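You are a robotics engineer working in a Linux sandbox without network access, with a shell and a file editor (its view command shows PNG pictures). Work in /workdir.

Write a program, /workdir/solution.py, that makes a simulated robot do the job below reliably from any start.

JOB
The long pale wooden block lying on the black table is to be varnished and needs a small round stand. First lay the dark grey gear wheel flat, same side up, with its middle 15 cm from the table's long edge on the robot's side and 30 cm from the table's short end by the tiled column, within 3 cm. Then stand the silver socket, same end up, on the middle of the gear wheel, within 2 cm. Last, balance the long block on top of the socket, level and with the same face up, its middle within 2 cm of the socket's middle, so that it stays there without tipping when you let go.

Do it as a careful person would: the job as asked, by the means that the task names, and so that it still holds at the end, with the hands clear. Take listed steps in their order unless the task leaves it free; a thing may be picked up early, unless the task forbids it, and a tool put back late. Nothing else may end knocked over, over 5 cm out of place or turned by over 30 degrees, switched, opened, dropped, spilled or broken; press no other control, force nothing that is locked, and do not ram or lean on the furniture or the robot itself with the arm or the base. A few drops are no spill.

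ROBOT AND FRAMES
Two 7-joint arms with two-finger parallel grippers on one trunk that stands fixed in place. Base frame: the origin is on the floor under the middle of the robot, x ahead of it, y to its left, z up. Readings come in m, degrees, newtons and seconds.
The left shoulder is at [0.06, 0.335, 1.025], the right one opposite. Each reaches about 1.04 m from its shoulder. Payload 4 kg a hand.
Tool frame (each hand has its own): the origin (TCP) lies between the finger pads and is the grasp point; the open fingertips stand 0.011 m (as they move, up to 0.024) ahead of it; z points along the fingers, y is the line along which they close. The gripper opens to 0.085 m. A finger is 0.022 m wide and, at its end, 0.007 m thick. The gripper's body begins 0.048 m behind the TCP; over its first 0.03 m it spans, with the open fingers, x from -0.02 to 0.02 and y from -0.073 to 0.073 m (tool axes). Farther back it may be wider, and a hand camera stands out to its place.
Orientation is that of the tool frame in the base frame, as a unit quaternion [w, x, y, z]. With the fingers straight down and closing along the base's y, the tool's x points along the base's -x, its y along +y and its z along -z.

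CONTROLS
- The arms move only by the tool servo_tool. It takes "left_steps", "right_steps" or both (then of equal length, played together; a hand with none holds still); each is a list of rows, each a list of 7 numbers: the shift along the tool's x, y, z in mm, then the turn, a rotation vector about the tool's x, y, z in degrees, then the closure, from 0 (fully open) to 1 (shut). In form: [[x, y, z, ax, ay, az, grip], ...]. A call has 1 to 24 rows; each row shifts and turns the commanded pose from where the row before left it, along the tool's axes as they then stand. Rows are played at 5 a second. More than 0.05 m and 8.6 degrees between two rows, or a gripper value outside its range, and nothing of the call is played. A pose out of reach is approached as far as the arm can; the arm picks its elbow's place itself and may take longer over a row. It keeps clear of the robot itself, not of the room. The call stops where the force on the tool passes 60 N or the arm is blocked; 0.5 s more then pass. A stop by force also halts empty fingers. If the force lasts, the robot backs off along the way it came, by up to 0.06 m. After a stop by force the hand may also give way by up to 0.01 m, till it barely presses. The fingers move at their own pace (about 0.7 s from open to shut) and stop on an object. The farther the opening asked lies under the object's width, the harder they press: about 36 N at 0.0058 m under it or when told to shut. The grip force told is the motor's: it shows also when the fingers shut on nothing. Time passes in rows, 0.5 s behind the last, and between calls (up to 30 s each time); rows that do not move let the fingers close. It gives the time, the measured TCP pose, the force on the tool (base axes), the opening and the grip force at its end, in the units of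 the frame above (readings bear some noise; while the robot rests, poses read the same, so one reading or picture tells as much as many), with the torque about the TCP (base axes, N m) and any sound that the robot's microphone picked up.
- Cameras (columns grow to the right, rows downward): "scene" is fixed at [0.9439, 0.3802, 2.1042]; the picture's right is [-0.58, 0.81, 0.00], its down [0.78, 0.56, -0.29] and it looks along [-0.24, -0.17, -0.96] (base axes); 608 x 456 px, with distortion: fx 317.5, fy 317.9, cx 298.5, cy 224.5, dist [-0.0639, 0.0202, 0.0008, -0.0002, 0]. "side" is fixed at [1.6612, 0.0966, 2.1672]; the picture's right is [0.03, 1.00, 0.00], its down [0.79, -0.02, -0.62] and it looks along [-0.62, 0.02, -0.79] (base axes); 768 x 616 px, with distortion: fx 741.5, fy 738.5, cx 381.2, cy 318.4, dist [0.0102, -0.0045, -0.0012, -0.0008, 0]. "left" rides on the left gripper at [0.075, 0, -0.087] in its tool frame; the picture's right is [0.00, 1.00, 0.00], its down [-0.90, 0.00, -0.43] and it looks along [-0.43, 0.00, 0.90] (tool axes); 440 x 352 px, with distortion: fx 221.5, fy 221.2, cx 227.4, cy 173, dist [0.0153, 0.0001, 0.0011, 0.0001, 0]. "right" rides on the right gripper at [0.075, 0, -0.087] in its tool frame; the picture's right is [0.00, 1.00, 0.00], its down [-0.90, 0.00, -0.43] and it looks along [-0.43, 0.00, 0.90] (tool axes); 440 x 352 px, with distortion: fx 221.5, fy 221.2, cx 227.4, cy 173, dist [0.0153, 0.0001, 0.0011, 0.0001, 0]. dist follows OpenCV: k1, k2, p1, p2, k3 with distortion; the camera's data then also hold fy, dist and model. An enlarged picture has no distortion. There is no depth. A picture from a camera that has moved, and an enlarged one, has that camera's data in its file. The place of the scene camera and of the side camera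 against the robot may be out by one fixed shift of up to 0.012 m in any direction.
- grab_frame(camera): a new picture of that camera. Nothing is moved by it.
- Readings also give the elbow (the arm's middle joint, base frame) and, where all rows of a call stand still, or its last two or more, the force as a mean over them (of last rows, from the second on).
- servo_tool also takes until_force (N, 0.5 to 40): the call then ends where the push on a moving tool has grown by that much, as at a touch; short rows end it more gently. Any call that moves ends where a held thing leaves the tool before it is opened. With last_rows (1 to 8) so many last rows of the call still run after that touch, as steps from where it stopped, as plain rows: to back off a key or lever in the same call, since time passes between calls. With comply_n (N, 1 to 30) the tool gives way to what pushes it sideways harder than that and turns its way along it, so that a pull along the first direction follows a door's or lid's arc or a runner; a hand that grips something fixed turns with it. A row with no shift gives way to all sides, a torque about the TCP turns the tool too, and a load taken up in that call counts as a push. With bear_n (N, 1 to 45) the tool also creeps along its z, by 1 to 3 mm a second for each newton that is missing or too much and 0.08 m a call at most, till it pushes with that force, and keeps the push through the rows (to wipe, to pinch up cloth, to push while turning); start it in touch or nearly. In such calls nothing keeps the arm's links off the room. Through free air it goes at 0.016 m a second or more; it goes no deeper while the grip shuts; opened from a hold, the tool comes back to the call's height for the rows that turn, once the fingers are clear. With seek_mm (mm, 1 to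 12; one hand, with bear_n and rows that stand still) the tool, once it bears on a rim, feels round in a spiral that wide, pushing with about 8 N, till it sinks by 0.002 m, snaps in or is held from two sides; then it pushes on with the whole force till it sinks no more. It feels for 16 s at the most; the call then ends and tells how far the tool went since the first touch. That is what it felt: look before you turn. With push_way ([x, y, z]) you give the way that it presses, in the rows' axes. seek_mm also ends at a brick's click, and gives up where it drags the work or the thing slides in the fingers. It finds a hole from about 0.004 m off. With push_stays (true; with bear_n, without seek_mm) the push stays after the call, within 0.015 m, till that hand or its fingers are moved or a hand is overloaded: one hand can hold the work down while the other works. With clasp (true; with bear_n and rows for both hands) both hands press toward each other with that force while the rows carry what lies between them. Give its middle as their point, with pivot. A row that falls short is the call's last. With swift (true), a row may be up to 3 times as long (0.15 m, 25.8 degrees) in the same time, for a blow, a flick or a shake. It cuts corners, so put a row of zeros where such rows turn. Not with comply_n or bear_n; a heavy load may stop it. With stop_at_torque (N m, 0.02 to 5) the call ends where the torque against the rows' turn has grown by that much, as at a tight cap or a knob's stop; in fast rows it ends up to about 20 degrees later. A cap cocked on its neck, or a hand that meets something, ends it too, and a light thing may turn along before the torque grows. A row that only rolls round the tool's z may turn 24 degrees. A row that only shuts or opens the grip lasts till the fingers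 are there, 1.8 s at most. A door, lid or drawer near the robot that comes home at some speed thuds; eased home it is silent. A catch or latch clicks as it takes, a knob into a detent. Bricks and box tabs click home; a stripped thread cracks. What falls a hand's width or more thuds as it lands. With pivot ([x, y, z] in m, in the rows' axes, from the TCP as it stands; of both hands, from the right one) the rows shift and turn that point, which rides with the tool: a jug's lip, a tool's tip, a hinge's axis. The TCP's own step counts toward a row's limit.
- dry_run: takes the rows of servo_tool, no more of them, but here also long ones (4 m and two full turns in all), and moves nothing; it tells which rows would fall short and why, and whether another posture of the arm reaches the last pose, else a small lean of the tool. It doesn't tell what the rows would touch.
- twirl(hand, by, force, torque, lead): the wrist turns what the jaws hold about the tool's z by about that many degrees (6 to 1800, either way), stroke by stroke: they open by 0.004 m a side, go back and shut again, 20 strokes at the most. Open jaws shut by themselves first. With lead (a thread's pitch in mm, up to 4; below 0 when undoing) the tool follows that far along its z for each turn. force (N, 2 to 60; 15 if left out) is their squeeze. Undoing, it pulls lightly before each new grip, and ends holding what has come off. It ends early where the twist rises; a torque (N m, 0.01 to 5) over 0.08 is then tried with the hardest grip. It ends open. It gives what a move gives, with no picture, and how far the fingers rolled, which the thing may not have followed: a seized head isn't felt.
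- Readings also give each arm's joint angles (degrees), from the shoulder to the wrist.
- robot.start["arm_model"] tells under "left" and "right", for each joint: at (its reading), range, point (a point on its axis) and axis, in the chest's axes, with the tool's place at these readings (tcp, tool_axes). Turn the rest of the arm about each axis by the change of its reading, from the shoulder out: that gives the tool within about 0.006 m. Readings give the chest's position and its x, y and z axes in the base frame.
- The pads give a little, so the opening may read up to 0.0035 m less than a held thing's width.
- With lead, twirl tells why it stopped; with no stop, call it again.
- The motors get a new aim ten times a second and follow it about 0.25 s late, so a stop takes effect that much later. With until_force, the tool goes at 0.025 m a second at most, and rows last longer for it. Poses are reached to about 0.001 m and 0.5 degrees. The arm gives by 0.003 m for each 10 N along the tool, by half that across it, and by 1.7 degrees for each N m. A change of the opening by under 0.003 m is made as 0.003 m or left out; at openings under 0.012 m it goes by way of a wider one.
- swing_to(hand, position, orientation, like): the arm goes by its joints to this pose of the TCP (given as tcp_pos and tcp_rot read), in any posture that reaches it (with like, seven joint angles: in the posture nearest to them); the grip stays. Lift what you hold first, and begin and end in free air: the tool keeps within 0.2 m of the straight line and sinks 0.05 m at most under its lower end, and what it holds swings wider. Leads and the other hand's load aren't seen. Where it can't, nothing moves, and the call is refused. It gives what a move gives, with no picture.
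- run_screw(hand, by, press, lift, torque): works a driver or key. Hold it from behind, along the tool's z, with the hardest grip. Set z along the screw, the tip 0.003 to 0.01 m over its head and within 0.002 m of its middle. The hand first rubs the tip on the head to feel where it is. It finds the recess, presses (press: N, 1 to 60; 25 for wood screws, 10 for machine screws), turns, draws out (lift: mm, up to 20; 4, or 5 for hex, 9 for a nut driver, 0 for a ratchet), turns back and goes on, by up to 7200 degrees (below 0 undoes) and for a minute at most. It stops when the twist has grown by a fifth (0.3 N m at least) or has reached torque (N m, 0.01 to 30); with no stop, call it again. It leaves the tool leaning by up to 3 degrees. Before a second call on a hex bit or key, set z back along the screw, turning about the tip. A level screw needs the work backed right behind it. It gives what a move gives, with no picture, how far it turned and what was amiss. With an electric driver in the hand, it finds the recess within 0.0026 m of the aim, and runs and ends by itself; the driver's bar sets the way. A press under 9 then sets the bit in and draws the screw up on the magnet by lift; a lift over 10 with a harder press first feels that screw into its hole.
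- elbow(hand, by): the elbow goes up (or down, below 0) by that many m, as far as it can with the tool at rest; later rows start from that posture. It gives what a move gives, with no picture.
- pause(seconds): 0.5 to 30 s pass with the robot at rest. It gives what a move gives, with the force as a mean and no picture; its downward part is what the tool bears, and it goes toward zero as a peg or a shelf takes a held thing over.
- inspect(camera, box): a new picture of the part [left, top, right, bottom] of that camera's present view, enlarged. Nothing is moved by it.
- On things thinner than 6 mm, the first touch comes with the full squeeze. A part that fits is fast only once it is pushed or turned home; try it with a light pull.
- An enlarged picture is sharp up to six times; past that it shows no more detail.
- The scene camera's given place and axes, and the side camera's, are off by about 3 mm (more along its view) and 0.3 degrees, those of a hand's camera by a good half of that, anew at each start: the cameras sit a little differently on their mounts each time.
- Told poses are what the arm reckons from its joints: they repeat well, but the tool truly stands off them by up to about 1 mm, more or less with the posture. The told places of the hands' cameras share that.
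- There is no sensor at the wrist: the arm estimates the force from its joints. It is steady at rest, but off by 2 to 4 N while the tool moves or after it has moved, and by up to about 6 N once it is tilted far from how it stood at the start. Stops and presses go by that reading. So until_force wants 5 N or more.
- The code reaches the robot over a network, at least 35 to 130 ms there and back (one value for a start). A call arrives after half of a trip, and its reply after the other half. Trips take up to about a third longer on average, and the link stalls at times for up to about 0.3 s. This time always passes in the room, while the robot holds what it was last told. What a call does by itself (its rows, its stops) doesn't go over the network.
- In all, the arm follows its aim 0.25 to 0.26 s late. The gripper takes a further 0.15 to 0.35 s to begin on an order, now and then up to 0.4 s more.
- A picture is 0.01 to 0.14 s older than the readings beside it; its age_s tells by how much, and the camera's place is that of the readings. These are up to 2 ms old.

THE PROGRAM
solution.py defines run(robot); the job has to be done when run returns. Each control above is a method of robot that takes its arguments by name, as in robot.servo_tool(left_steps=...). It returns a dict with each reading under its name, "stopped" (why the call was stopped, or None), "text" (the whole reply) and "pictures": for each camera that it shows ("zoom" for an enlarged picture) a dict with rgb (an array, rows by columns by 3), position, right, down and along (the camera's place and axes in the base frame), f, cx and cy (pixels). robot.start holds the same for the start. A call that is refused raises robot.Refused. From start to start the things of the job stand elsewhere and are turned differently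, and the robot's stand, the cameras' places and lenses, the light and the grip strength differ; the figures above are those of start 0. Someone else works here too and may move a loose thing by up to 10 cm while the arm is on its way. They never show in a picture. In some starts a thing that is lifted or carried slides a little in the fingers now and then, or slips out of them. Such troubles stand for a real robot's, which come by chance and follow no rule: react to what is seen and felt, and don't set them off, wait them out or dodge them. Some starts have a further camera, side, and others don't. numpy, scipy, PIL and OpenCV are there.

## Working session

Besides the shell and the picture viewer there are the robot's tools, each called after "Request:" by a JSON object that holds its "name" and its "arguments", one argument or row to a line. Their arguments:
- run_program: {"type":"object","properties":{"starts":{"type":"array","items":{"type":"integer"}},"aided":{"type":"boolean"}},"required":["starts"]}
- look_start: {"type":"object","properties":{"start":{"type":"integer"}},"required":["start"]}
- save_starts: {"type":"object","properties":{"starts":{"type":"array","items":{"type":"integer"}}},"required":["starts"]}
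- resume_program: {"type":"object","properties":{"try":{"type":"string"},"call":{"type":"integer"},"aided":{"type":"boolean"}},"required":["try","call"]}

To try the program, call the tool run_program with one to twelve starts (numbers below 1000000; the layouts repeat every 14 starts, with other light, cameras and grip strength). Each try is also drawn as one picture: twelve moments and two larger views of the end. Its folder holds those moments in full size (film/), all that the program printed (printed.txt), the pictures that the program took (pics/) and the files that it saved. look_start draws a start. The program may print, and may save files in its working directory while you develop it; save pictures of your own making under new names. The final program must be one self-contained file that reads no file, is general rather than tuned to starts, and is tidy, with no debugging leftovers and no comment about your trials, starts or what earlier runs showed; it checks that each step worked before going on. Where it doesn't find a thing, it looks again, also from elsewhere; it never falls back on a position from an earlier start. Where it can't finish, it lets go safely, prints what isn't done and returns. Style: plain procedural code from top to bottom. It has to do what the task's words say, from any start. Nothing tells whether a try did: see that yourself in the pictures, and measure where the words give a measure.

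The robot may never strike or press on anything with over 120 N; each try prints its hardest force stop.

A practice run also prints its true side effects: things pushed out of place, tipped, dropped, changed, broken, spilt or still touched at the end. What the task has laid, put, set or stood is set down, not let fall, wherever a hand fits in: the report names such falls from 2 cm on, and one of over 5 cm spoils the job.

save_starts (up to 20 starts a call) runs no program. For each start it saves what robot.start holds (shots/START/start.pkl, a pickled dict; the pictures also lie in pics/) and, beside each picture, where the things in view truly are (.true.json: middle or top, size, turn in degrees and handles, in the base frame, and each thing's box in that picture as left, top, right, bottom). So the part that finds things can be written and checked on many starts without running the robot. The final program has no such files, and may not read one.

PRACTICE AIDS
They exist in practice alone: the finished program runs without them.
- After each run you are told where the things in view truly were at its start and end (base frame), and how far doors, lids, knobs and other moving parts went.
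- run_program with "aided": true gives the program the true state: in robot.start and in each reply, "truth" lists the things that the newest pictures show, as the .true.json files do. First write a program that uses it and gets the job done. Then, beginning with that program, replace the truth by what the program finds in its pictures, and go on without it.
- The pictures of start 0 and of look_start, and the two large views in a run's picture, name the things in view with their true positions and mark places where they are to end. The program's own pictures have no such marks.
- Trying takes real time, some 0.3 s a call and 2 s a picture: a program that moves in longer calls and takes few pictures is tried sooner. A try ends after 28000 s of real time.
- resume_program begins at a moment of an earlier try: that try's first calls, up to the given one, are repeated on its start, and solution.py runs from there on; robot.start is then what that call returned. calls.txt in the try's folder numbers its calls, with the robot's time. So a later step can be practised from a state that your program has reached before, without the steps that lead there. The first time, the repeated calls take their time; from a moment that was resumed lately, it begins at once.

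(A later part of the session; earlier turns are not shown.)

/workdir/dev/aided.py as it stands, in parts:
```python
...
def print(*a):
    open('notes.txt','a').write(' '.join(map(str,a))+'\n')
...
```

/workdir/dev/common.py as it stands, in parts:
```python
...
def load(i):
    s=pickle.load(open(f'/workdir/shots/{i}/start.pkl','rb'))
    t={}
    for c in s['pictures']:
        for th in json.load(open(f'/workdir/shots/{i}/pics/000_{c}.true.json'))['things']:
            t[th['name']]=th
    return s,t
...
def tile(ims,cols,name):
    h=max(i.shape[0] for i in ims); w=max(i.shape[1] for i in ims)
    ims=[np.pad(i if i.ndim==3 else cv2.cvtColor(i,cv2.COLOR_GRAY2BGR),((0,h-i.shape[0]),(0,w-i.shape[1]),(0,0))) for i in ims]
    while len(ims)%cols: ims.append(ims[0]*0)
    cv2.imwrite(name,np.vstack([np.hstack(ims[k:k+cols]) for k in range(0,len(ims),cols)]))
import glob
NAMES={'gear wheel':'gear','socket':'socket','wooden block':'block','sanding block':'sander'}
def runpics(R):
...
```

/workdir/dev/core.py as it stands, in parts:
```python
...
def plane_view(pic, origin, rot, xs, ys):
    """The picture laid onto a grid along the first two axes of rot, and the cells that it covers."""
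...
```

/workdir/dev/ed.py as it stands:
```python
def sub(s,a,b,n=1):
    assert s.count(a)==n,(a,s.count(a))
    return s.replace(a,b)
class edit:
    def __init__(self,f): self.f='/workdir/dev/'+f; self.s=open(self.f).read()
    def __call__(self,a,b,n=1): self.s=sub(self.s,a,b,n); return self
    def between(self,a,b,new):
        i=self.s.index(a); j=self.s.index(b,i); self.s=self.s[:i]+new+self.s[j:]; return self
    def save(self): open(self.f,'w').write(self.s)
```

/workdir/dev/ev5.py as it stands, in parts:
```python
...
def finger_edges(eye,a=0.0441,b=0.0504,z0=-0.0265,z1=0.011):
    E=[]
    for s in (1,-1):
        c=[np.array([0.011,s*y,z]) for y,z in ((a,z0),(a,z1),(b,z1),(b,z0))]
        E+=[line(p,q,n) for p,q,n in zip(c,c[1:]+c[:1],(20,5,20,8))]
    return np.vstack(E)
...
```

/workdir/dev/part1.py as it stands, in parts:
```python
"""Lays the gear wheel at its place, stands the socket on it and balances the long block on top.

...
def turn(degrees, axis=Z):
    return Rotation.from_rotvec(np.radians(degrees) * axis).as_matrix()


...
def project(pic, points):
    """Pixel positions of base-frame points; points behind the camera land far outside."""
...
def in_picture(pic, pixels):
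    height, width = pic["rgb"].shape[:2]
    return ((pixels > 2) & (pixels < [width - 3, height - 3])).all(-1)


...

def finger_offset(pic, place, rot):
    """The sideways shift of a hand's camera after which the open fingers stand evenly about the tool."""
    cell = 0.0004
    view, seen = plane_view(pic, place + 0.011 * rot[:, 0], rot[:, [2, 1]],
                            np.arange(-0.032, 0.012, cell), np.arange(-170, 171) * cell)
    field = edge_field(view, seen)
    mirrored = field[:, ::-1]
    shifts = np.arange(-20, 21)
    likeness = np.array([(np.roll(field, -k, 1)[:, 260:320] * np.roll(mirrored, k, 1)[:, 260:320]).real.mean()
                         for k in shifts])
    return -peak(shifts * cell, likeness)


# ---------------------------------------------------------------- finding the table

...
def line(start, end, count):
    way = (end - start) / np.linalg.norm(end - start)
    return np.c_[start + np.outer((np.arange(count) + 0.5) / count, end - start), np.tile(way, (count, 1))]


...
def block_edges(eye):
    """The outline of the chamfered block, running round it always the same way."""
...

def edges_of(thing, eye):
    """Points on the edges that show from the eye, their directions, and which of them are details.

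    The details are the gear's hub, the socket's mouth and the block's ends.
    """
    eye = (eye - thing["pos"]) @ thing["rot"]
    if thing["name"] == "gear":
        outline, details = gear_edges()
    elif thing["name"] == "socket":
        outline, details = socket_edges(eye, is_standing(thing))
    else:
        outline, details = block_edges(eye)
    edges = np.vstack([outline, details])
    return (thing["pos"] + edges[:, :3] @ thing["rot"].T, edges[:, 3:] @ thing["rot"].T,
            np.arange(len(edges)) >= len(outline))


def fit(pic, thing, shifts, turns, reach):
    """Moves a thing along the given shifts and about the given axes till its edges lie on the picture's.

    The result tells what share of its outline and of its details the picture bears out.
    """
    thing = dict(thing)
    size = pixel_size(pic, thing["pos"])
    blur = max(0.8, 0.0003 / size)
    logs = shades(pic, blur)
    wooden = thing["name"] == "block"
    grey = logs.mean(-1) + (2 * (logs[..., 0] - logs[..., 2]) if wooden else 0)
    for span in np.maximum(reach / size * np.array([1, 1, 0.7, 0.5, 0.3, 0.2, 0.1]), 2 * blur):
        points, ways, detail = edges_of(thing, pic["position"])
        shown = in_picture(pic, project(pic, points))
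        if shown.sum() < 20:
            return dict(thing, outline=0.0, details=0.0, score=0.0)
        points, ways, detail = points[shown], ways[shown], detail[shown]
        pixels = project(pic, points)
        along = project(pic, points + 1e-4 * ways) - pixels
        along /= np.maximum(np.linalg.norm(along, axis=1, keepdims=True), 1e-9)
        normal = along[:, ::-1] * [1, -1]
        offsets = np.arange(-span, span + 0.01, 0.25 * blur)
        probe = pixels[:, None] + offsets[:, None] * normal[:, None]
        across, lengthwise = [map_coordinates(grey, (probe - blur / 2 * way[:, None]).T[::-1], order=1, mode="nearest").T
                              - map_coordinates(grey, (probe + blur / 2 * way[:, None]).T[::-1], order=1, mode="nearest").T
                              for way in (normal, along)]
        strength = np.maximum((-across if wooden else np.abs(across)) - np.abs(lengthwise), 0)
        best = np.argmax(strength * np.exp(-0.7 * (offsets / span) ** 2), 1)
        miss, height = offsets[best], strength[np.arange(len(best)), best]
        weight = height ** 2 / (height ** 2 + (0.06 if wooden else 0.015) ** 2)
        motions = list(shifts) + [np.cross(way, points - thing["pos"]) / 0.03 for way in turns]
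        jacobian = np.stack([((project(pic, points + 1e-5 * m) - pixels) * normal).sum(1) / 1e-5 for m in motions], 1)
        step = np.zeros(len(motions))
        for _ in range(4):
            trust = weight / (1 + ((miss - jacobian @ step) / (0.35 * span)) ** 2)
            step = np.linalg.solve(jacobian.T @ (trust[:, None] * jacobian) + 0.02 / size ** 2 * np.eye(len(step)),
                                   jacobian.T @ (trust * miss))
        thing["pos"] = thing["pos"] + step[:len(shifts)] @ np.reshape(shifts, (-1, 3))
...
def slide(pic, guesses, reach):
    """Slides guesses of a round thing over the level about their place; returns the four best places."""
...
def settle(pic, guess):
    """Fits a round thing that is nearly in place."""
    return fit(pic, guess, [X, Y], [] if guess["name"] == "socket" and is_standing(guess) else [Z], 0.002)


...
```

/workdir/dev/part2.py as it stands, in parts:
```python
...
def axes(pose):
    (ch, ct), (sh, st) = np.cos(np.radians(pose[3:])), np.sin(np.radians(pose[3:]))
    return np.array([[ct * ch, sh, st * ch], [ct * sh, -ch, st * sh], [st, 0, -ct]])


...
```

```bash
cd /workdir; echo "shots without side:"; for d in shots/*; do [ -f $d/pics/000_side.png ] || echo -n "$d "; done; echo; echo "runs without side:"; for d in runs/01[348]_* runs/00*; do [ -f $d/pics/000_side.png ] || echo -n "$d "; done; echo; awk '$1+0>=128' runs/018_start133/notes.txt | grep -v "fit block\|ease_posture" | cut -c1-235 | sed -n 1,110p
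```

```text
shots without side:

runs without side:

 131.7     - follow(left, [[0.6622 0.0944 0.8374 -91.8 15.]], 0.0050) = None at [0.6623 0.0952 0.8365 -92.2 14.7] w=0.0851 gf=0.0 F=[-0.3, -0.7, 0.0] J=[2, 58, -30, 60, 13, 62, 68] psi=-27 lb=61 [0.0s]
 131.7       (call 97 grab_frame {'camera': 'left'})
 131.7     - confirm(block([0.6622 0.0933 0.825] hd 88.2 up [0. 0. 1.] match=0.79 outline=0.97 details=0.61 measured=1.00), 0.0120) = block([0.661 0.0934 0.825] hd 89.7 up [0. 0. 1.] match=0.79 outline=0.70 details=0.00 measured=1.00) 
 131.7       (call 98 grab_frame {'camera': 'scene'})
 131.7       (call 99 inspect {'camera': 'scene', 'box': [155, 170, 392, 348]})
 131.7     - lengthwise_shift(left, block([0.6622 0.0933 0.825] hd 88.2 up [0. 0. 1.] match=0.79 outline=0.97 details=0.61 measured=1.00)) = 0.0080  [0.0s]
 133.9     - set_opening(left, 0.0000) = None w=0.0601 gf=19.6 [0.0s]
 133.9   < close_in() = True  [0.1s]
 133.9 < pick_up() = plan(left block goal=True open=0.085 grasp=[0.6622 0.0944 0.8374 -91.8 15.] place=[0.6395 -0.1245 0.9014 -40. 15.] cost=6.0 off=[-0.0022 -0. 0.0123])  [1.1s]
 133.9 > deliver(plan(left block goal=True open=0.085 grasp=[0.6622 0.0944 0.8374 -91.8 15.] place=[0.6395 -0.1245 0.9014 -40. 15.] cost=6.0 off=[-0.0022 -0. 0.0123]))
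 133.9   > line_up(plan(left block goal=True open=0.085 grasp=[0.6622 0.0944 0.8374 -91.8 15.] place=[0.6395 -0.1245 0.9014 -40. 15.] cost=6.0 off=[-0.0022 -0. 0.0123]))
 144.2     - follow(left, route11 [0.6628 0.0948 0.8581 -92.2 14.7]..[0.6655 -0.0158 0.9214 -40. 15.] zmax 0.921 zmin 0.858, 0.0210, 0.0025) = None at [0.666 -0.0156 0.9213 -39.7 15.] w=0.0601 gf=20.0 F=[-0.9, 1.1, -2.8] J=[23, 49, -12
 144.2     > look_again(socket)
 144.2         (call 103 grab_frame {'camera': 'left'})
 144.2         (call 104 inspect {'camera': 'left', 'box': [210, 51, 440, 213]})
 144.2       - find_socket([0.6403 -0.1252 0.845], 0.0300) = socket([0.6407 -0.131 0.845] hd 0.0 up [0. 0. 1.] match=0.73 outline=0.99 details=0.96)  [0.0s]
 144.2     < look_again() = True  [0.0s]
 144.2     > measure_hold(plan(left block goal=True open=0.085 grasp=[0.6622 0.0944 0.8374 -91.8 15.] place=[0.6395 -0.1245 0.9014 -40. 15.] cost=6.0 off=[-0.0022 -0. 0.0123]))
 144.2         (call 105 grab_frame {'camera': 'left'})
 144.2         (call 106 grab_frame {'camera': 'scene'})
 144.2         (call 107 inspect {'camera': 'scene', 'box': [102, 162, 360, 356]})
 144.2       - lengthwise_shift(left, block([0.6662 -0.017 0.9142] hd 140.6 up [-0. 0. 1.] outline=0.79 details=0.00)) = 0.0120  [0.0s]
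 144.2     < measure_hold() = True plan(left block goal=True open=0.085 grasp=[0.6622 0.0944 0.8374 -91.8 15.] place=[0.6395 -0.1245 0.9014 -40. 15.] cost=6.0 off=[-0.0124 0. 0.0041]) [0.1s]
 144.2   < line_up() = True  [0.5s]
 144.2   > set_down(plan(left block goal=True open=0.085 grasp=[0.6622 0.0944 0.8374 -91.8 15.] place=[0.6491 -0.138 0.8962 -40. 15.] cost=6.0 off=[-0.0124 0. 0.0041]))
 148.4     - follow(left, route11 [0.666 -0.0156 0.9213 -39.7 15.]..[0.6491 -0.138 0.9162 -40. 15.] zmax 0.921 zmin 0.916, 0.0210, 0.0025) = None at [0.6492 -0.1376 0.9163 -40.2 15.1] w=0.0601 gf=19.7 F=[-0.8, 0.8, -3.9] J=[36, 59, -9,
 148.4       (call 109 stopped: stopped in row 15 (left hand): the force on the tool changed by as much as was asked; the commanded pose now lies on the row's line, as far along as the tool got | )
 152.0     - follow(left, [[0.6491 -0.138 0.8812 -40. 15.]], 0.0015) = hand): the force on the tool changed by as much as was asked at [0.6489 -0.1377 0.901 -40.2 14.8] w=0.0601 gf=20.1 F=[1.6, 0.2, -2.2] J=[36, 60, -9, 38, 8, 68, -1] 
 152.0   < set_down() = True  [0.3s]
 153.2   - set_opening(left, 0.0850) = None w=0.0851 gf=0.0 [0.0s]
 157.1   - follow(left, [[0.6392 -0.1297 0.9445 -40. 15.], [0.6048 -0.1017 1.0752 -40. 15.]], 0.0120) = None at [0.6044 -0.1023 1.0755 -39.9 14.9] w=0.0851 gf=0.1 F=[0.2, -0.1, 1.9] J=[36, 47, -9, 31, 7, 87, -1] psi=-11 lb=87 [0.0s]
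 157.1   > look_again(block)
 157.1       (call 112 grab_frame {'camera': 'left'})
 157.1     - find_block([0.6406 -0.1306 0.8939], 0.1400) = block([0.6501 -0.1384 0.889] hd 140.0 up [0. 0. 1.] match=0.92 outline=0.96 details=0.91)  [0.3s]
 157.1   < look_again() = True  [0.3s]
 157.1 < deliver() = None  [1.1s]
 157.1 > survey()
 158.3   - follow(left, [[0.6044 -0.1023 1.0755 -39.9 14.9]]) = None at [0.6045 -0.1022 1.075 -39.9 14.9] w=0.0851 gf=0.0 F=[0.2, -0.3, 2.0] J=[36, 47, -9, 31, 7, 87, -1] psi=-11 lb=87 [0.0s]
 161.7   - follow(left, [[0.3937 0.4 1.06 0. 0.]], 0.0400) = None at [0.3911 0.3992 1.0614 0.2296 0.4586] w=0.0851 gf=0.0 F=[-0.7, -0.5, 1.6] J=[-4, 4, 9, 100, -1, 76, 13] psi=1 lb=76 [0.0s]
 161.7     (call 115 grab_frame {'camera': 'scene'})
 161.7   - confirm(block([0.6501 -0.1384 0.889] hd 140.0 up [0. 0. 1.] match=0.92 outline=0.96 details=0.91 measured=1.00), 0.0150) = block([0.6427 -0.1347 0.889] hd 140.3 up [0. 0. 1.] match=0.92 outline=0.88 details=0.82 measured=1.0
 161.7 < survey() = None sander([0.8782 0.1581 0.8175] hd 88.0 up [0. 0. 1.] match=0.96); gear([0.6403 -0.1261 0.813] hd 10.1 up [0. 0. 1.] match=0.77 outline=1.00 details=0.99 measured=1.00); socket([0.6407 -0.131 0.845] hd 0.0 up [0.
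 161.7 > pick_up(block)
 161.7   - choose_plan(block) = plan(left block goal=True open=0.085 grasp=[0.649 -0.1375 0.9018 -40. 20.] place=[0.6396 -0.13 0.9018 -40. 20.] cost=2.9 off=[-0.003 -0. 0.0125])  [0.3s]
 166.6   - follow(left, [[0.3911 0.3992 1.0614 0.2296 0.4586], [0.6162 -0.11 1.0778 -40. 20.], [0.6162 -0.11 1.0778 -40. 20.]], 0.0350) = None at [0.6163 -0.1103 1.0759 -39.9 19.7] w=0.0851 gf=0.0 F=[1.4, 0.9, -0.1] J=[35, 45, -11, 38,
 166.6   > look_again(block)
 166.6       (call 117 grab_frame {'camera': 'left'})
 166.6     - find_block([0.6501 -0.1384 0.889], 0.1400) = block([0.6499 -0.1383 0.889] hd 140.1 up [0. 0. 1.] match=0.92 outline=0.96 details=0.57)  [0.3s]
 166.6   < look_again() = True  [0.3s]
 166.6   - choose_plan(block) = plan(left block goal=True open=0.085 grasp=[0.6488 -0.1374 0.9018 -39.9 20.] place=[0.6396 -0.13 0.9018 -40. 20.] cost=2.9 off=[-0.003 0. 0.0125])  [0.3s]
 166.6   > close_in(plan(left block goal=True open=0.085 grasp=[0.6488 -0.1374 0.9018 -39.9 20.] place=[0.6396 -0.13 0.9018 -40. 20.] cost=2.9 off=[-0.003 0. 0.0125]))
 169.2     - follow(left, [[0.6278 -0.1198 0.977 -39.9 20.]], 0.0150) = None at [0.6291 -0.1202 0.9775 -39.9 20.1] w=0.0851 gf=0.1 F=[1.9, 2.4, 0.2] J=[34, 48, -10, 51, 9, 62, -2] psi=-10 lb=62 [0.0s]
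 169.2       (call 119 grab_frame {'camera': 'left'})
 169.2     - confirm(block([0.6499 -0.1383 0.889] hd 140.1 up [0. 0. 1.] match=0.92 outline=0.96 details=0.57 measured=1.00), 0.0100) = block([0.6498 -0.1384 0.889] hd 140.1 up [0. 0. 1.] match=0.92 outline=0.95 details=0.00 measured=1
 173.3     - follow(left, [[0.6488 -0.1374 0.9018 -39.9 20.]], 0.0050) = None at [0.6479 -0.1371 0.9011 -39.9 20.3] w=0.0851 gf=0.1 F=[0.1, -0.6, 1.6] J=[34, 54, -10, 51, 9, 55, -3] psi=-10 lb=55 [0.0s]
 173.3       (call 121 grab_frame {'camera': 'left'})
 173.3     - confirm(block([0.6499 -0.1383 0.889] hd 140.1 up [0. 0. 1.] match=0.92 outline=0.96 details=0.57 measured=1.00), 0.0120) = block([0.6493 -0.1391 0.889] hd 140.8 up [0. 0. 1.] match=0.92 outline=0.71 details=0.00 measured=1
 173.3       (call 122 grab_frame {'camera': 'scene'})
 173.3       (call 123 inspect {'camera': 'scene', 'box': [59, 174, 314, 365]})
 173.3     - lengthwise_shift(left, block([0.6499 -0.1383 0.889] hd 140.1 up [0. 0. 1.] match=0.92 outline=0.96 details=0.57 measured=1.00)) = 0.0080  [0.0s]
 175.5     - set_opening(left, 0.0000) = None w=0.0601 gf=20.1 [0.0s]
 175.5   < close_in() = True  [0.1s]
 175.5 < pick_up() = plan(left block goal=True open=0.085 grasp=[0.6488 -0.1374 0.9018 -39.9 20.] place=[0.6396 -0.13 0.9018 -40. 20.] cost=2.9 off=[-0.003 0. 0.0125])  [1.0s]
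 175.5 > deliver(plan(left block goal=True open=0.085 grasp=[0.6488 -0.1374 0.9018 -39.9 20.] place=[0.6396 -0.13 0.9018 -40. 20.] cost=2.9 off=[-0.003 0. 0.0125]))
 175.5   > line_up(plan(left block goal=True open=0.085 grasp=[0.6488 -0.1374 0.9018 -39.9 20.] place=[0.6396 -0.13 0.9018 -40. 20.] cost=2.9 off=[-0.003 0. 0.0125]))
 179.6     - follow(left, route7 [0.6482 -0.137 0.9218 -39.8 20.]..[0.5371 -0.1745 0.9218 -40. 20.] zmax 0.922 zmin 0.922, 0.0210, 0.0025) = None at [0.5374 -0.1738 0.9221 -40.2 20.] w=0.0601 gf=19.7 F=[-0.6, -1.5, -1.7] J=[44, 45, -7,
 179.6     > look_again(socket)
 179.6         (call 126 grab_frame {'camera': 'left'})
 179.6         (call 127 inspect {'camera': 'left', 'box': [0, 61, 222, 218]})
 179.6       - find_socket([0.6407 -0.131 0.845], 0.0300) = socket([0.6441 -0.1266 0.845] hd 0.0 up [0. 0. 1.] match=0.91 outline=0.99 details=0.99)  [0.0s]
 179.6     < look_again() = True  [0.0s]
 179.6     > measure_hold(plan(left block goal=True open=0.085 grasp=[0.6488 -0.1374 0.9018 -39.9 20.] place=[0.6396 -0.13 0.9018 -40. 20.] cost=2.9 off=[-0.003 0. 0.0125]))
 179.6         (call 128 grab_frame {'camera': 'left'})
 179.6         (call 129 grab_frame {'camera': 'scene'})
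 179.6         (call 130 inspect {'camera': 'scene', 'box': [39, 138, 289, 325]})
 179.6       - lengthwise_shift(left, block([0.5379 -0.1754 0.9107] hd 140.2 up [-0.03 0.03 1.] outline=0.88 details=0.00)) = 0.0120  [0.0s]
 179.6     < measure_hold() = True plan(left block goal=True open=0.085 grasp=[0.6488 -0.1374 0.9018 -39.9 20.] place=[0.6396 -0.13 0.9018 -40. 20.] cost=2.9 off=[-0.014 0. 0.0076]) [0.1s]
 179.6   < line_up() = True  [0.5s]
 179.6   > set_down(plan(left block goal=True open=0.085 grasp=[0.6488 -0.1374 0.9018 -39.9 20.] place=[0.6525 -0.1337 0.9015 -40. 18.] cost=2.9 off=[-0.014 0. 0.0076]))
 183.1     - follow(left, route9 [0.5374 -0.1738 0.9221 -40.2 20.]..[0.6525 -0.1337 0.9215 -40. 18.] zmax 0.922 zmin 0.921, 0.0210, 0.0025) = None at [0.6518 -0.1343 0.9207 -40.1 18.3] w=0.0601 gf=19.7 F=[1.2, -0.7, -2.8] J=[35, 56, -9
 183.1       (call 132 stopped: stopped in row 18 (left hand): the force on the tool changed by as much as was asked; the commanded pose now lies on the row's line, as far along as the tool got | )
 187.2     - follow(left, [[0.6525 -0.1337 0.8865 -40. 18.]], 0.0015) = hand): the force on the tool changed by as much as was asked at [0.6514 -0.1339 0.902 -39.7 17.9] w=0.0601 gf=19.7 F=[-0.4, 0.7, -1.1] J=[35, 56, -9, 46, 8, 60, -2
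 187.2   < set_down() = True  [0.4s]
 188.8   - set_opening(left, 0.0850) = None w=0.0851 gf=0.0 [0.0s]
 192.8   - follow(left, [[0.6406 -0.1237 0.949 -40. 18.], [0.6205 -0.1071 1.0788 -40. 18.]], 0.0120) = None at [0.6209 -0.1072 1.0795 -40.3 18.1] w=0.0851 gf=0.1 F=[3.4, -0.2, -0.6] J=[35, 47, -10, 32, 7, 84, 0] psi=-11 lb=84 [0.0s]
 192.8   > look_again(block)
 192.8       (call 135 grab_frame {'camera': 'left'})
 192.8     - find_block([0.6429 -0.1269 0.8905], 0.1400) = block([0.6522 -0.134 0.889] hd 140.5 up [0. 0. 1.] match=0.84 outline=0.96 details=0.90)  [0.3s]
 192.8   < look_again() = True  [0.3s]
 192.8 < deliver() = None  [1.1s]
 192.8 > survey()
 194.0   - follow(left, [[0.6209 -0.1072 1.0795 -40.3 18.1]]) = None at [0.6214 -0.1068 1.0793 -40.3 18.1] w=0.0851 gf=0.0 F=[3.1, -0.4, -0.3] J=[35, 47, -10, 31, 7, 84, 0] psi=-11 lb=84 [0.0s]
 198.2   - follow(left, [[0.3937 0.4 1.06 0. 0.]], 0.0400) = None at [0.3932 0.3981 1.0621 0.2292 0.0005] w=0.0851 gf=0.1 F=[0.8, 0.3, 0.7] J=[-4, 4, 8, 99, 0, 77, 12] psi=1 lb=77 [0.0s]
 198.2     (call 138 grab_frame {'camera': 'scene'})
 198.2   - confirm(block([0.6522 -0.134 0.889] hd 140.5 up [0. 0. 1.] match=0.84 outline=0.96 details=0.90 measured=1.00), 0.0150) = block([0.6453 -0.1303 0.889] hd 140.5 up [0. 0. 1.] match=0.84 outline=0.92 details=0.86 measured=1.00
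 198.2 < survey() = None sander([0.8782 0.1581 0.8175] hd 88.0 up [0. 0. 1.] match=0.96); gear([0.6403 -0.1261 0.813] hd 10.1 up [0. 0. 1.] match=0.77 outline=1.00 details=0.99 measured=1.00); socket([0.6441 -0.1266 0.845] hd 0.0 up [0
 198.2 > pick_up(block)
 198.2   - choose_plan(block) = plan(left block goal=True open=0.085 grasp=[0.6511 -0.1331 0.9018 -39.5 20.] place=[0.643 -0.1257 0.9018 -40. 20.] cost=2.8 off=[-0.003 -0. 0.0125])  [0.3s]
 203.6   - follow(left, [[0.3932 0.3981 1.0621 0.2292 0.0005], [0.6181 -0.1059 1.0778 -39.5 20.], [0.6181 -0.1059 1.0778 -39.5 20.]], 0.0350) = None at [0.6171 -0.1055 1.0775 -39.5 19.9] w=0.0851 gf=0.1 F=[2.3, 1.8, 0.5] J=[34, 44, -11
 203.6   > look_again(block)
 203.6       (call 140 grab_frame {'camera': 'left'})
 203.6     - find_block([0.6522 -0.134 0.889], 0.1400) = block([0.6527 -0.1343 0.889] hd 140.2 up [0. 0. 1.] match=0.85 outline=0.96 details=0.77)  [0.3s]
 203.6   < look_again() = True  [0.3s]
 203.6   - choose_plan(block) = plan(left block goal=True open=0.085 grasp=[0.6516 -0.1334 0.9018 -39.8 20.] place=[0.643 -0.1257 0.9018 -40. 20.] cost=2.8 off=[-0.003 0. 0.0125])  [0.3s]
 203.6   > close_in(plan(left block goal=True open=0.085 grasp=[0.6516 -0.1334 0.9018 -39.8 20.] place=[0.643 -0.1257 0.9018 -40. 20.] cost=2.8 off=[-0.003 0. 0.0125]))
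 206.3     - follow(left, [[0.6306 -0.1159 0.977 -39.8 20.]], 0.0150) = None at [0.6309 -0.1147 0.9769 -40. 20.2] w=0.0851 gf=0.1 F=[1.7, 0.8, 0.5] J=[33, 47, -11, 51, 9, 62, -2] psi=-10 lb=62 [0.0s]
 206.3       (call 142 grab_frame {'camera': 'left'})
 206.3     - confirm(block([0.6527 -0.1343 0.889] hd 140.2 up [0. 0. 1.] match=0.85 outline=0.96 details=0.77 measured=1.00), 0.0100) = block([0.6523 -0.1348 0.889] hd 140.1 up [0. 0. 1.] match=0.85 outline=0.94 details=0.00 measured=1
 210.4     - follow(left, [[0.6516 -0.1334 0.9018 -39.8 20.]], 0.0050) = None at [0.6508 -0.1337 0.9022 -39.5 20.] w=0.0851 gf=0.1 F=[0.9, 0.4, 0.9] J=[34, 54, -10, 50, 9, 56, -3] psi=-10 lb=56 [0.0s]
 210.4       (call 144 grab_frame {'camera': 'left'})
```

```bash
cd /workdir && grep -n "lengthwise_shift\|close_in() =" runs/018_start135/notes.txt | sed 's/block(\[.*measured=1.00)//' | cut -c1-200; for r in runs/018_*; do echo $r $(grep "lengthwise_shift" $r/notes.txt | sed 's/.*) = \([-0-9.]*\).*/\1/' | tr '\n' ' '); done; cd dev; cat > tip1.py <<'E'
import sys; sys.path.insert(0,'/workdir/dev')
from common import load,tile
from core import *
ims=[]
for i in range(0,12):
    s,t=load(i)
    for h in ('left','right'):
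        p=s['pictures'][h]; p=dict(p,**{k:np.array(p[k],float) for k in ('position','right','down','along')})
        w,x,y,z=s[h+'_tcp_rot']; rot=Rotation.from_quat([x,y,z,w]).as_matrix(); place=np.array(s[h+'_tcp_pos'])
        cell=0.0004
        view,seen=plane_view(p,place+0.011*rot[:,0],rot[:,[2,1]],np.arange(0.03,-0.035,-cell)[::-1],np.arange(-170,171)*cell)
        im=np.clip((view-2.6)*110,0,255).astype(np.uint8)[::-1,:,::-1].copy()
        r=int((0.03-0.011)/cell); im[r,::4]=(0,0,255)
        ims.append(im)
tile(ims,4,'out/tip.png')
E
python3 tip1.py
```

```text
54:  47.6   < close_in() = True  [0.1s]
116:  85.9   < close_in() = True  [0.1s]
180: 125.9   < close_in() = False  [0.1s]
196: 135.8   < close_in() = False  [0.1s]
218: 154.4   < close_in() = False  [0.1s]
241: 169.7     - lengthwise_shift(left, ) = 0.0000  [0.0s]
243: 171.8   < close_in() = True  [0.1s]
262: 182.5       - lengthwise_shift(left, block([0.7341 0.0303 0.9022] hd 129.7 up [0.03 -0.04 1.] outline=0.83 details=0.96)) = 0.0020  [0.0s]
runs/018_start124 -0.0020 0.0020
runs/018_start128 0.0000 -0.0020
runs/018_start133 0.0080 0.0120 0.0080 0.0120
runs/018_start134 -0.0020 -0.0040 -0.0060
runs/018_start135 0.0000 0.0020
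runs/018_start136 0.0000 -0.0060
runs/018_start137 0.0020 0.0000
runs/018_start138 0.0000 0.0000
runs/018_start139 -0.0040 -0.0040
runs/018_start140 0.0020 -0.0040
runs/018_start141 -0.0020 -0.0020
runs/018_start142 0.0000 -0.0020
```

View /workdir/dev/out/tip.png

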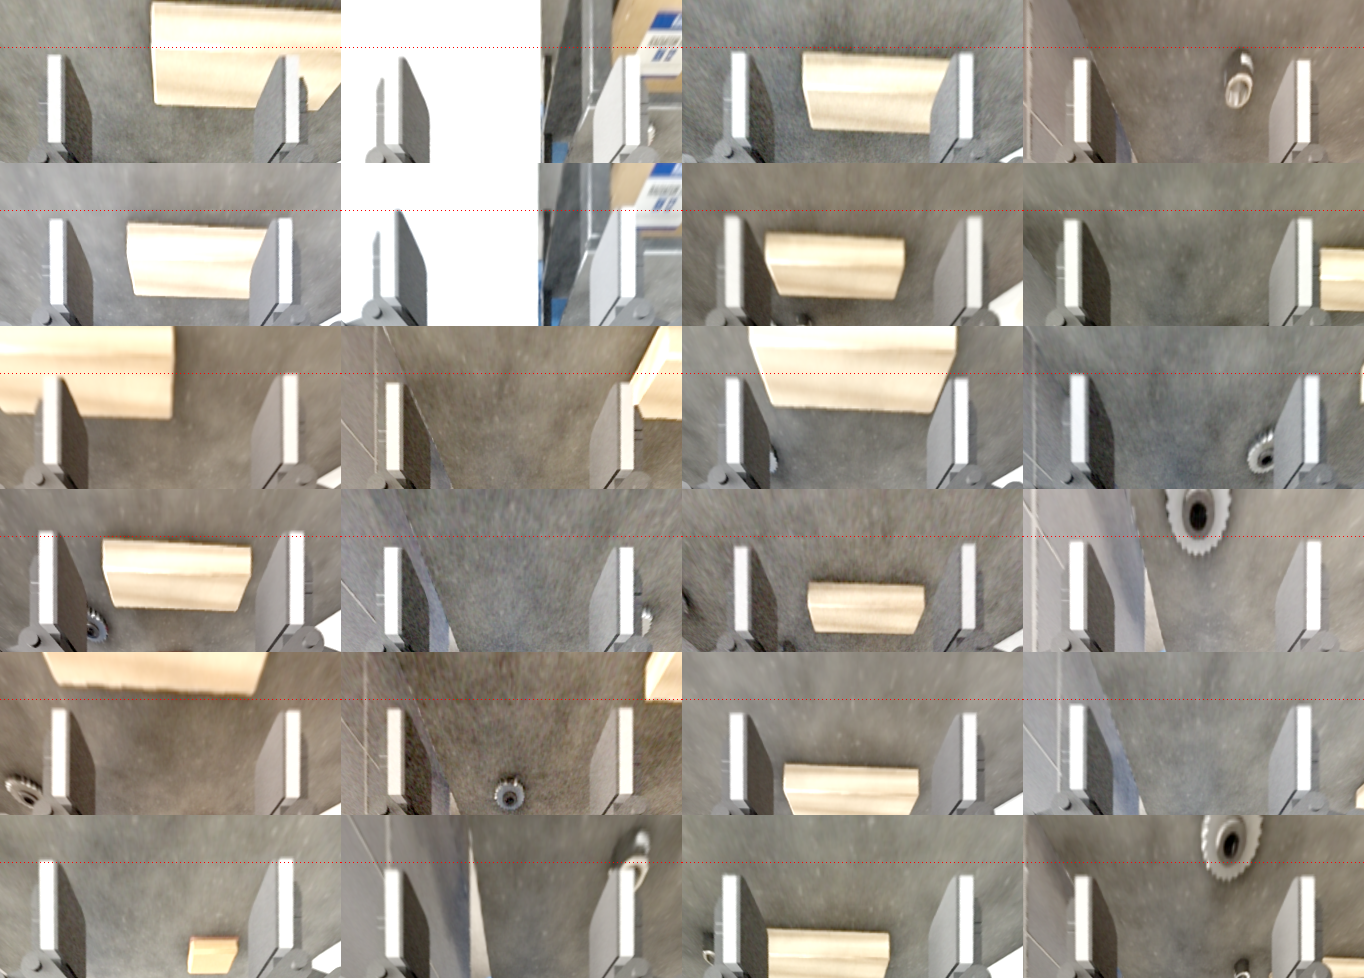

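```bash
cd /workdir/dev && cp part1.py part1_v3.py && cp part2.py part2_v3.py && cat > tip2.py <<'E'
import sys; sys.path.insert(0,'/workdir/dev')
from common import load,tile
from core import *
np.set_printoptions(suppress=True,precision=2,linewidth=200)
cell=0.0002; zs=np.arange(-0.04,0.025,cell); ys=np.arange(-340,341)*cell
acc=[]
for i in range(0,80):
    s,t=load(i)
    for h in ('left','right'):
        p=s['pictures'][h]; p=dict(p,**{k:np.array(p[k],float) for k in ('position','right','down','along')})
        w,x,y,z=s[h+'_tcp_rot']; rot=Rotation.from_quat([x,y,z,w]).as_matrix(); place=np.array(s[h+'_tcp_pos'])
        view,seen=plane_view(p,place+0.011*rot[:,0],rot[:,[2,1]],zs,ys)
        g=view.mean(-1); g=g-np.median(g[20:120,100:135]); 
        res=[]
        ii=cv2.integral(np.clip(g-np.percentile(g[:, 60:170],95)+1,0,1).astype(np.float64))
        for side in (-1,1):
            best=(-9,)
            c0=340+side*228
            G=np.clip(g,-3,3)
            gy=np.gradient(G,axis=1)[90:200].mean(0); 
            a=c0-50+np.argmax([gy[k]-gy[k+26:k+36].min() for k in range(c0-50,c0+20)]); b=a+26+np.argmin(gy[a+26:a+36])
            gz=np.gradient(G[:,a+6:b-6].mean(1))
            top=200+np.argmin(gz[200:290]); bot=20+np.argmax(gz[20:100])
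            res+=[ys[a],ys[b],zs[bot],zs[top]]
        acc.append(res)
a=np.array(acc)*1000
print(np.median(a,0)); print(np.percentile(a,[16,84],axis=0))
print('len',np.median(a[:,3]-a[:,2]),np.median(a[:,7]-a[:,6]),'w',np.median(a[:,1]-a[:,0]),np.median(a[:,5]-a[:,4]))
E
python3 tip2.py
```

```text
[-50.  -44.4 -26.2   8.5  43.8  49.3 -26.    8.6]
[[-51.4  -45.91 -28.     6.29  42.2   47.8  -27.91   6.8 ]
 [-48.2  -42.8  -24.2   11.    45.4   51.2  -24.2   11.  ]]
len 34.799999999999784 34.79999999999979 w 5.400000000000006 5.600000000000001
```

```bash
cd /workdir/dev && python3 - <<'E'
from ed import *
e=edit('part1.py')
e.between('def finger_offset(','# ---------------------------------------------------------------- finding the table','')
e('''def edges_of(thing, eye):
    """Points on the edges that show from the eye, their directions, and which of them are details.

    The details are the gear's hub, the socket's mouth and the block's ends.
    """''','''def finger_edges():
    """The outlines of the bright flanks of the open fingers, in the tool's axes."""
    sides = []
    for y in (-0.0468, 0.0468):
        corners = np.array([[0.011, y + half, z] for half, z in
                            ((-0.0028, -0.026), (-0.0028, 0.0086), (0.0028, 0.0086), (0.0028, -0.026))])
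        sides += [line(p, q, 12)[2:-2] for p, q in zip(corners, np.roll(corners, -1, 0))]
    return np.vstack(sides[::2]), np.vstack(sides[1::2])


def edges_of(thing, eye):
    """Points on the edges that show from the eye, their directions, and which of them are details.

    The details are the gear's hub, the socket's mouth and the ends of the block and of the fingers.
    """''')
e('''    else:
        outline, details = block_edges(eye)
''','''    elif thing["name"] == "block":
        outline, details = block_edges(eye)
    else:
        outline, details = finger_edges()
''')
e('''    wooden = thing["name"] == "block"
''','''    wooden, bright = thing["name"] == "block", thing["name"] in ("block", "fingers")
''')
e('(-across if wooden else np.abs(across))','(-across if bright else np.abs(across))')
e('(0.06 if wooden else 0.015)','(0.06 if bright else 0.015)')
e.save()
E
cat > tip3.py <<'E'
import sys; sys.path.insert(0,'/workdir/dev')
from common import load,tile
from part1 import *
np.set_printoptions(suppress=True,precision=2,linewidth=200)
N={'gear wheel':'gear','socket':'socket','wooden block':'block'}
M=[];E=[]
for i in range(0,80):
    s,t=load(i)
    for h in ('left','right'):
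        p=s['pictures'][h]; p=dict(p,**{k:np.array(p[k],float) for k in ('position','right','down','along')})
        w,x,y,z=s[h+'_tcp_rot']; rot=Rotation.from_quat([x,y,z,w]).as_matrix(); place=np.array(s[h+'_tcp_pos'])
        f=fit(p,dict(name='fingers',pos=place,rot=rot),rot.T,[],0.006); d=place-f['pos']
        M.append([*(d@np.c_[p['right'],p['down'],p['along']]*1000),f['outline'],f['details']])
        if f['outline']<0.8 or f['details']<0.6: print(i,h,np.array(M[-1]))
        for k,n in N.items():
            if k not in t: continue
            c=np.array(t[k].get('centre',t[k].get('middle')),float)+[0,0,0.002*(n=='gear')]; tr=dict(name=n,pos=c,rot=turn(t[k].get('yaw',t[k].get('turn'))))
            px=project(p,edges_of(tr,p['position'])[0])
            if not in_picture(p,px).all() or px[:,1].max()>300: continue
            out=[]
            for sh in (0*d,d):
                q=dict(p,position=p['position']+sh)
                g=fit(q,tr,[X,Y],[Z],0.01) if n=='block' else settle(q,slide(q,[tr],0.01)[0])
                out+=list(((g['pos']-c)@rot*1000)[:2])
            if g['outline']>0.8 and g['details']>0.6: E.append(out)
M=np.array(M);E=np.array(E)
print('mount mean',M.mean(0),'sd',M.std(0),'max',np.abs(M).max(0))
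print(len(E),'err mean',E.mean(0),'sd',E.std(0),'max',np.abs(E).max(0))
E
python3 tip3.py
```

```text
0 left [4.35 0.22 2.11 0.52 0.15]
0 right [ 4.13  1.1  -1.49  0.42  0.01]
1 left [0.03 2.89 7.01 0.52 0.17]
1 right [0.44 1.55 7.08 0.49 0.19]
2 left [-0.27  2.58  8.19  0.51  0.09]
2 right [  1.61  -0.39 -13.47   0.5    0.13]
3 left [-0.59 -2.05 -9.47  0.49  0.06]
3 right [-3.55 -0.63  1.27  0.5   0.16]
4 left [  0.01   2.88 -21.38   0.45   0.17]
4 right [-1.47 -2.18 -6.62  0.48  0.12]
5 left [-3.43 -0.41 -2.65  0.51  0.21]
5 right [ 5.15  2.71 -5.67  0.49  0.06]
6 left [-0.38 -4.48  1.9   0.43  0.03]
6 right [-4.49  4.05 -7.35  0.39  0.09]
7 left [-1.05  2.3   8.07  0.5   0.09]
7 right [-0.64 -5.87 -4.19  0.49  0.02]
8 left [ 3.49  0.81 -1.61  0.48  0.03]
8 right [-5.03 -0.85  0.43  0.54  0.2 ]
9 left [ 5.35  3.8  -8.59  0.37  0.07]
9 right [-4.29 -0.79 -2.38  0.51  0.19]
10 left [-3.99  1.72 -0.31  0.5   0.13]
10 right [-4.97  4.01 -8.14  0.41  0.24]
11 left [-3.78 -1.25  4.5   0.5   0.17]
11 right [-0.5   6.35 -1.06  0.32  0.16]
12 left [-4.01 -1.75  2.89  0.53  0.14]
12 right [-0.18  2.43  7.98  0.55  0.07]
13 left [ 4.73  4.83 -7.17  0.36  0.1 ]
13 right [-1.01 -5.18 -1.31  0.46  0.02]
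14 left [ 5.25 -0.47  1.59  0.48  0.14]
14 right [ -0.09  -1.3  -13.94   0.49   0.13]
15 left [ 3.72 -2.64  6.31  0.43  0.06]
15 right [-5.1   0.81 -2.57  0.49  0.18]
16 left [  0.1   -2.52 -13.56   0.49   0.1 ]
16 right [-0.23  2.51  7.77  0.57  0.24]
17 left [-3.24 -0.54  2.79  0.54  0.24]
17 right [0.95 3.76 4.36 0.38 0.16]
18 left [  0.4   -3.71 -11.02   0.49   0.16]
18 right [ 4.92  4.58 -8.37  0.55  0.04]
19 left [  0.5   -1.71 -12.41   0.49   0.24]
19 right [ 3.41  2.19 -3.94  0.51  0.03]
20 left [-0.04  2.86  9.66  0.48  0.13]
20 right [-4.79  2.02 -0.8   0.51  0.19]
21 left [ 3.55 -1.14 -0.63  0.49  0.22]
21 right [-4.32  0.11  5.7   0.5   0.26]
22 left [-0.89  7.1  -2.2   0.3   0.16]
22 right [-0.45  1.69  7.58  0.49  0.14]
23 left [-3.66 -2.06  0.5   0.5   0.15]
23 right [  0.13   4.67 -28.04   0.25   0.05]
24 left [-4.05 -0.77  1.03  0.5   0.14]
24 right [  0.89   2.62 -16.39   0.55   0.02]
25 left [-4.38 -0.17 -2.08  0.51  0.1 ]
25 right [-1.42  1.11  7.45  0.5   0.15]
26 left [ 4.22 -1.69  6.35  0.42  0.06]
26 right [-6.06  0.44  1.24  0.49  0.2 ]
27 left [-0.25 -5.51 -1.47  0.44  0.02]
27 right [ -0.6   -0.65 -12.49   0.49   0.08]
28 left [  0.06   0.97 -18.01   0.51   0.18]
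28 right [-0.37  5.51  3.58  0.44  0.05]
29 left [-2.89 -2.44  3.67  0.49  0.38]
29 right [-0.04  2.69  8.65  0.5   0.13]
30 left [-4.01 -0.22  0.12  0.5   0.16]
30 right [-4.54  0.64  0.62  0.55  0.28]
31 left [  1.67  -0.34 -12.02   0.5    0.12]
31 right [-4.49 -2.16  1.12  0.52  0.19]
32 left [ 3.4   1.5  -6.18  0.41  0.2 ]
32 right [ 2.77 -1.5   8.75  0.39  0.03]
33 left [0.48 3.16 6.07 0.51 0.13]
33 right [-3.96  0.53 -0.66  0.49  0.14]
34 left [-4.74  0.02  2.57  0.49  0.19]
34 right [-0.35  4.04  6.69  0.52  0.16]
35 left [-4.54 -0.66 -0.65  0.51  0.1 ]
35 right [ -0.38  -2.52 -11.29   0.49   0.07]
36 left [-0.22  1.69  9.63  0.49  0.37]
36 right [-0.5   3.58  6.88  0.51  0.13]
37 left [-0.17 -3.9  -8.19  0.5   0.14]
37 right [-3.68 -0.13  2.48  0.48  0.13]
38 left [  0.88   1.57 -15.09   0.49   0.24]
38 right [-3.24 -0.78 -0.95  0.57  0.21]
39 left [ 4.61  3.54 -6.39  0.43  0.02]
39 right [ 4.7   1.84 -2.97  0.49  0.19]
40 left [ 4.02 -0.37  3.24  0.48  0.01]
40 right [ 3.13  1.47 -4.36  0.49  0.04]
41 left [  0.81  -0.15 -11.26   0.52   0.27]
41 right [ 4.74  2.13 -1.56  0.48  0.  ]
42 left [  5.14   5.25 -14.46   0.28   0.28]
42 right [  0.46   5.38 -28.71   0.35   0.05]
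43 left [ 5.56  3.39 -8.93  0.46  0.17]
43 right [-0.34  2.43  8.85  0.5   0.18]
44 left [ 4.32 -1.4   5.39  0.49  0.12]
44 right [ -4.81   4.81 -12.6    0.35   0.11]
45 left [ 3.63 -1.33 -2.94  0.49  0.04]
45 right [ 2.09 -1.74 11.69  0.38  0.07]
46 left [-4.29  3.66 -8.08  0.34  0.21]
46 right [4.31 0.47 0.15 0.49 0.26]
47 left [ 3.82  1.24 -1.41  0.48  0.28]
47 right [-3.28 -0.19 -2.66  0.5   0.2 ]
48 left [ -0.4   -1.46 -13.02   0.49   0.04]
48 right [-0.13  5.78  2.15  0.42  0.14]
49 left [ 4.77 -2.96  6.68  0.42  0.05]
49 right [-4.72 -0.97  0.45  0.49  0.19]
50 left [2.86 1.42 0.45 0.49 0.03]
50 right [-4.85  0.42 -0.72  0.5   0.27]
51 left [-3.76 -0.94  4.41  0.5   0.16]
51 right [-3.8  -1.69  0.1   0.5   0.14]
52 left [  0.55  -1.11 -10.22   0.5    0.09]
52 right [-0.95 -6.59 -3.39  0.47  0.03]
53 left [-0.22 -4.47 -5.06  0.5   0.03]
53 right [ 5.29  2.28 -6.26  0.48  0.03]
54 left [-4.5  -0.78 -0.42  0.5   0.13]
54 right [-4.67  1.13 -0.37  0.51  0.19]
55 left [ 0.45 -2.14 -9.53  0.51  0.08]
55 right [-4.62 -0.01  0.23  0.5   0.19]
56 left [ -0.28   4.28 -26.87   0.35   0.24]
56 right [-0.63  5.69  0.9   0.4   0.02]
57 left [-3.07  0.76  1.89  0.46  0.17]
57 right [-3.88  0.67 -0.88  0.52  0.17]
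58 left [-2.63  0.12  0.7   0.49  0.11]
58 right [-3.78 -0.52 -0.46  0.54  0.35]
59 left [ 0.25 -5.52 -4.01  0.43  0.02]
59 right [  0.1   -1.04 -10.33   0.49   0.08]
60 left [ -5.16   3.76 -11.73   0.36   0.18]
60 right [-1.71  2.67  5.    0.43  0.18]
61 left [  5.12   5.2  -11.92   0.36   0.31]
61 right [-5.12  0.1  -0.99  0.5   0.19]
62 left [  0.82   0.95 -13.75   0.51   0.21]
62 right [-2.89  0.16  0.38  0.51  0.27]
63 left [-4.78  0.44  1.01  0.5   0.14]
63 right [-4.05 -0.82 -1.02  0.52  0.23]
64 left [ 0.1  -0.83 -7.3   0.49  0.09]
64 right [  0.96  -1.61 -12.08   0.5    0.15]
65 left [ 5.21  3.6  -7.73  0.45  0.05]
65 right [ 4.72 -3.22  7.94  0.42  0.01]
66 left [-4.15 -1.58  2.46  0.5   0.19]
66 right [0.2  2.51 8.49 0.5  0.07]
67 left [ 0.26 -0.26  7.85  0.48  0.03]
67 right [-0.57  6.72 -1.19  0.3   0.16]
68 left [-4.87 -2.59  0.45  0.52  0.12]
68 right [ 5.2  -3.03  9.92  0.44  0.  ]
69 left [ 4.81  0.91 -5.48  0.41  0.05]
69 right [-3.45  0.13 -2.7   0.46  0.22]
70 left [ -0.31  -1.13 -11.39   0.49   0.3 ]
70 right [-4.36  0.82 -1.21  0.5   0.13]
71 left [ -0.1   -1.69 -12.66   0.5    0.19]
71 right [-4.29  0.4   0.63  0.51  0.27]
72 left [-3.67 -0.61  2.82  0.5   0.18]
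72 right [-3.81 -0.79 -2.71  0.51  0.23]
73 left [ -0.06  -2.65 -12.54   0.49   0.09]
73 right [-0.73  4.18  7.84  0.49  0.13]
74 left [-0.41  1.08 11.23  0.46  0.22]
74 right [ -5.17   3.04 -10.92   0.32   0.03]
75 left [-4.63 -1.33 -0.7   0.5   0.14]
75 right [ 5.11  0.58 -3.61  0.49  0.02]
76 left [-4.28 -1.01  0.67  0.5   0.15]
76 right [-4.96  3.85 -9.84  0.38  0.06]
77 left [ 2.5  -2.31  5.46  0.42  0.03]
77 right [-0.05 -2.13 -8.72  0.51  0.05]
78 left [ -0.17  -2.24 -11.48   0.49   0.14]
78 right [-3.76 -0.47 -0.39  0.53  0.18]
79 left [-4.14  1.29  0.99  0.51  0.14]
79 right [-4.73  2.38 -4.29  0.51  0.03]
mount mean [-0.63  0.49 -2.34  0.47  0.14] sd [3.28 2.66 7.78 0.06 0.08] max [ 6.06  7.1  28.71  0.57  0.38]
71 err mean [ 1.78 -1.14  2.1  -1.92] sd [2.64 2.41 4.91 5.18] max [10.02  6.56 13.3  12.68]
```

```bash
cd /workdir/dev && python3 - <<'E'
from ed import *
e=edit('part1.py')
e('((-0.0028, -0.026), (-0.0028, 0.0086), (0.0028, 0.0086), (0.0028, -0.026))','((0.0028, -0.026), (0.0028, 0.0086), (-0.0028, 0.0086), (-0.0028, -0.026))')
e.save()
E
python3 tip3.py | tail -30
```

```text
mount mean [ 0.21 -0.01  0.27  0.96  0.91] sd [1.2  1.18 2.15 0.01 0.08] max [3.3  3.7  5.44 0.98 0.97]
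102 err mean [ 2.14 -1.    2.14 -0.76] sd [2.19 2.27 1.37 1.7 ] max [10.02  6.56  6.96  6.3 ]
```

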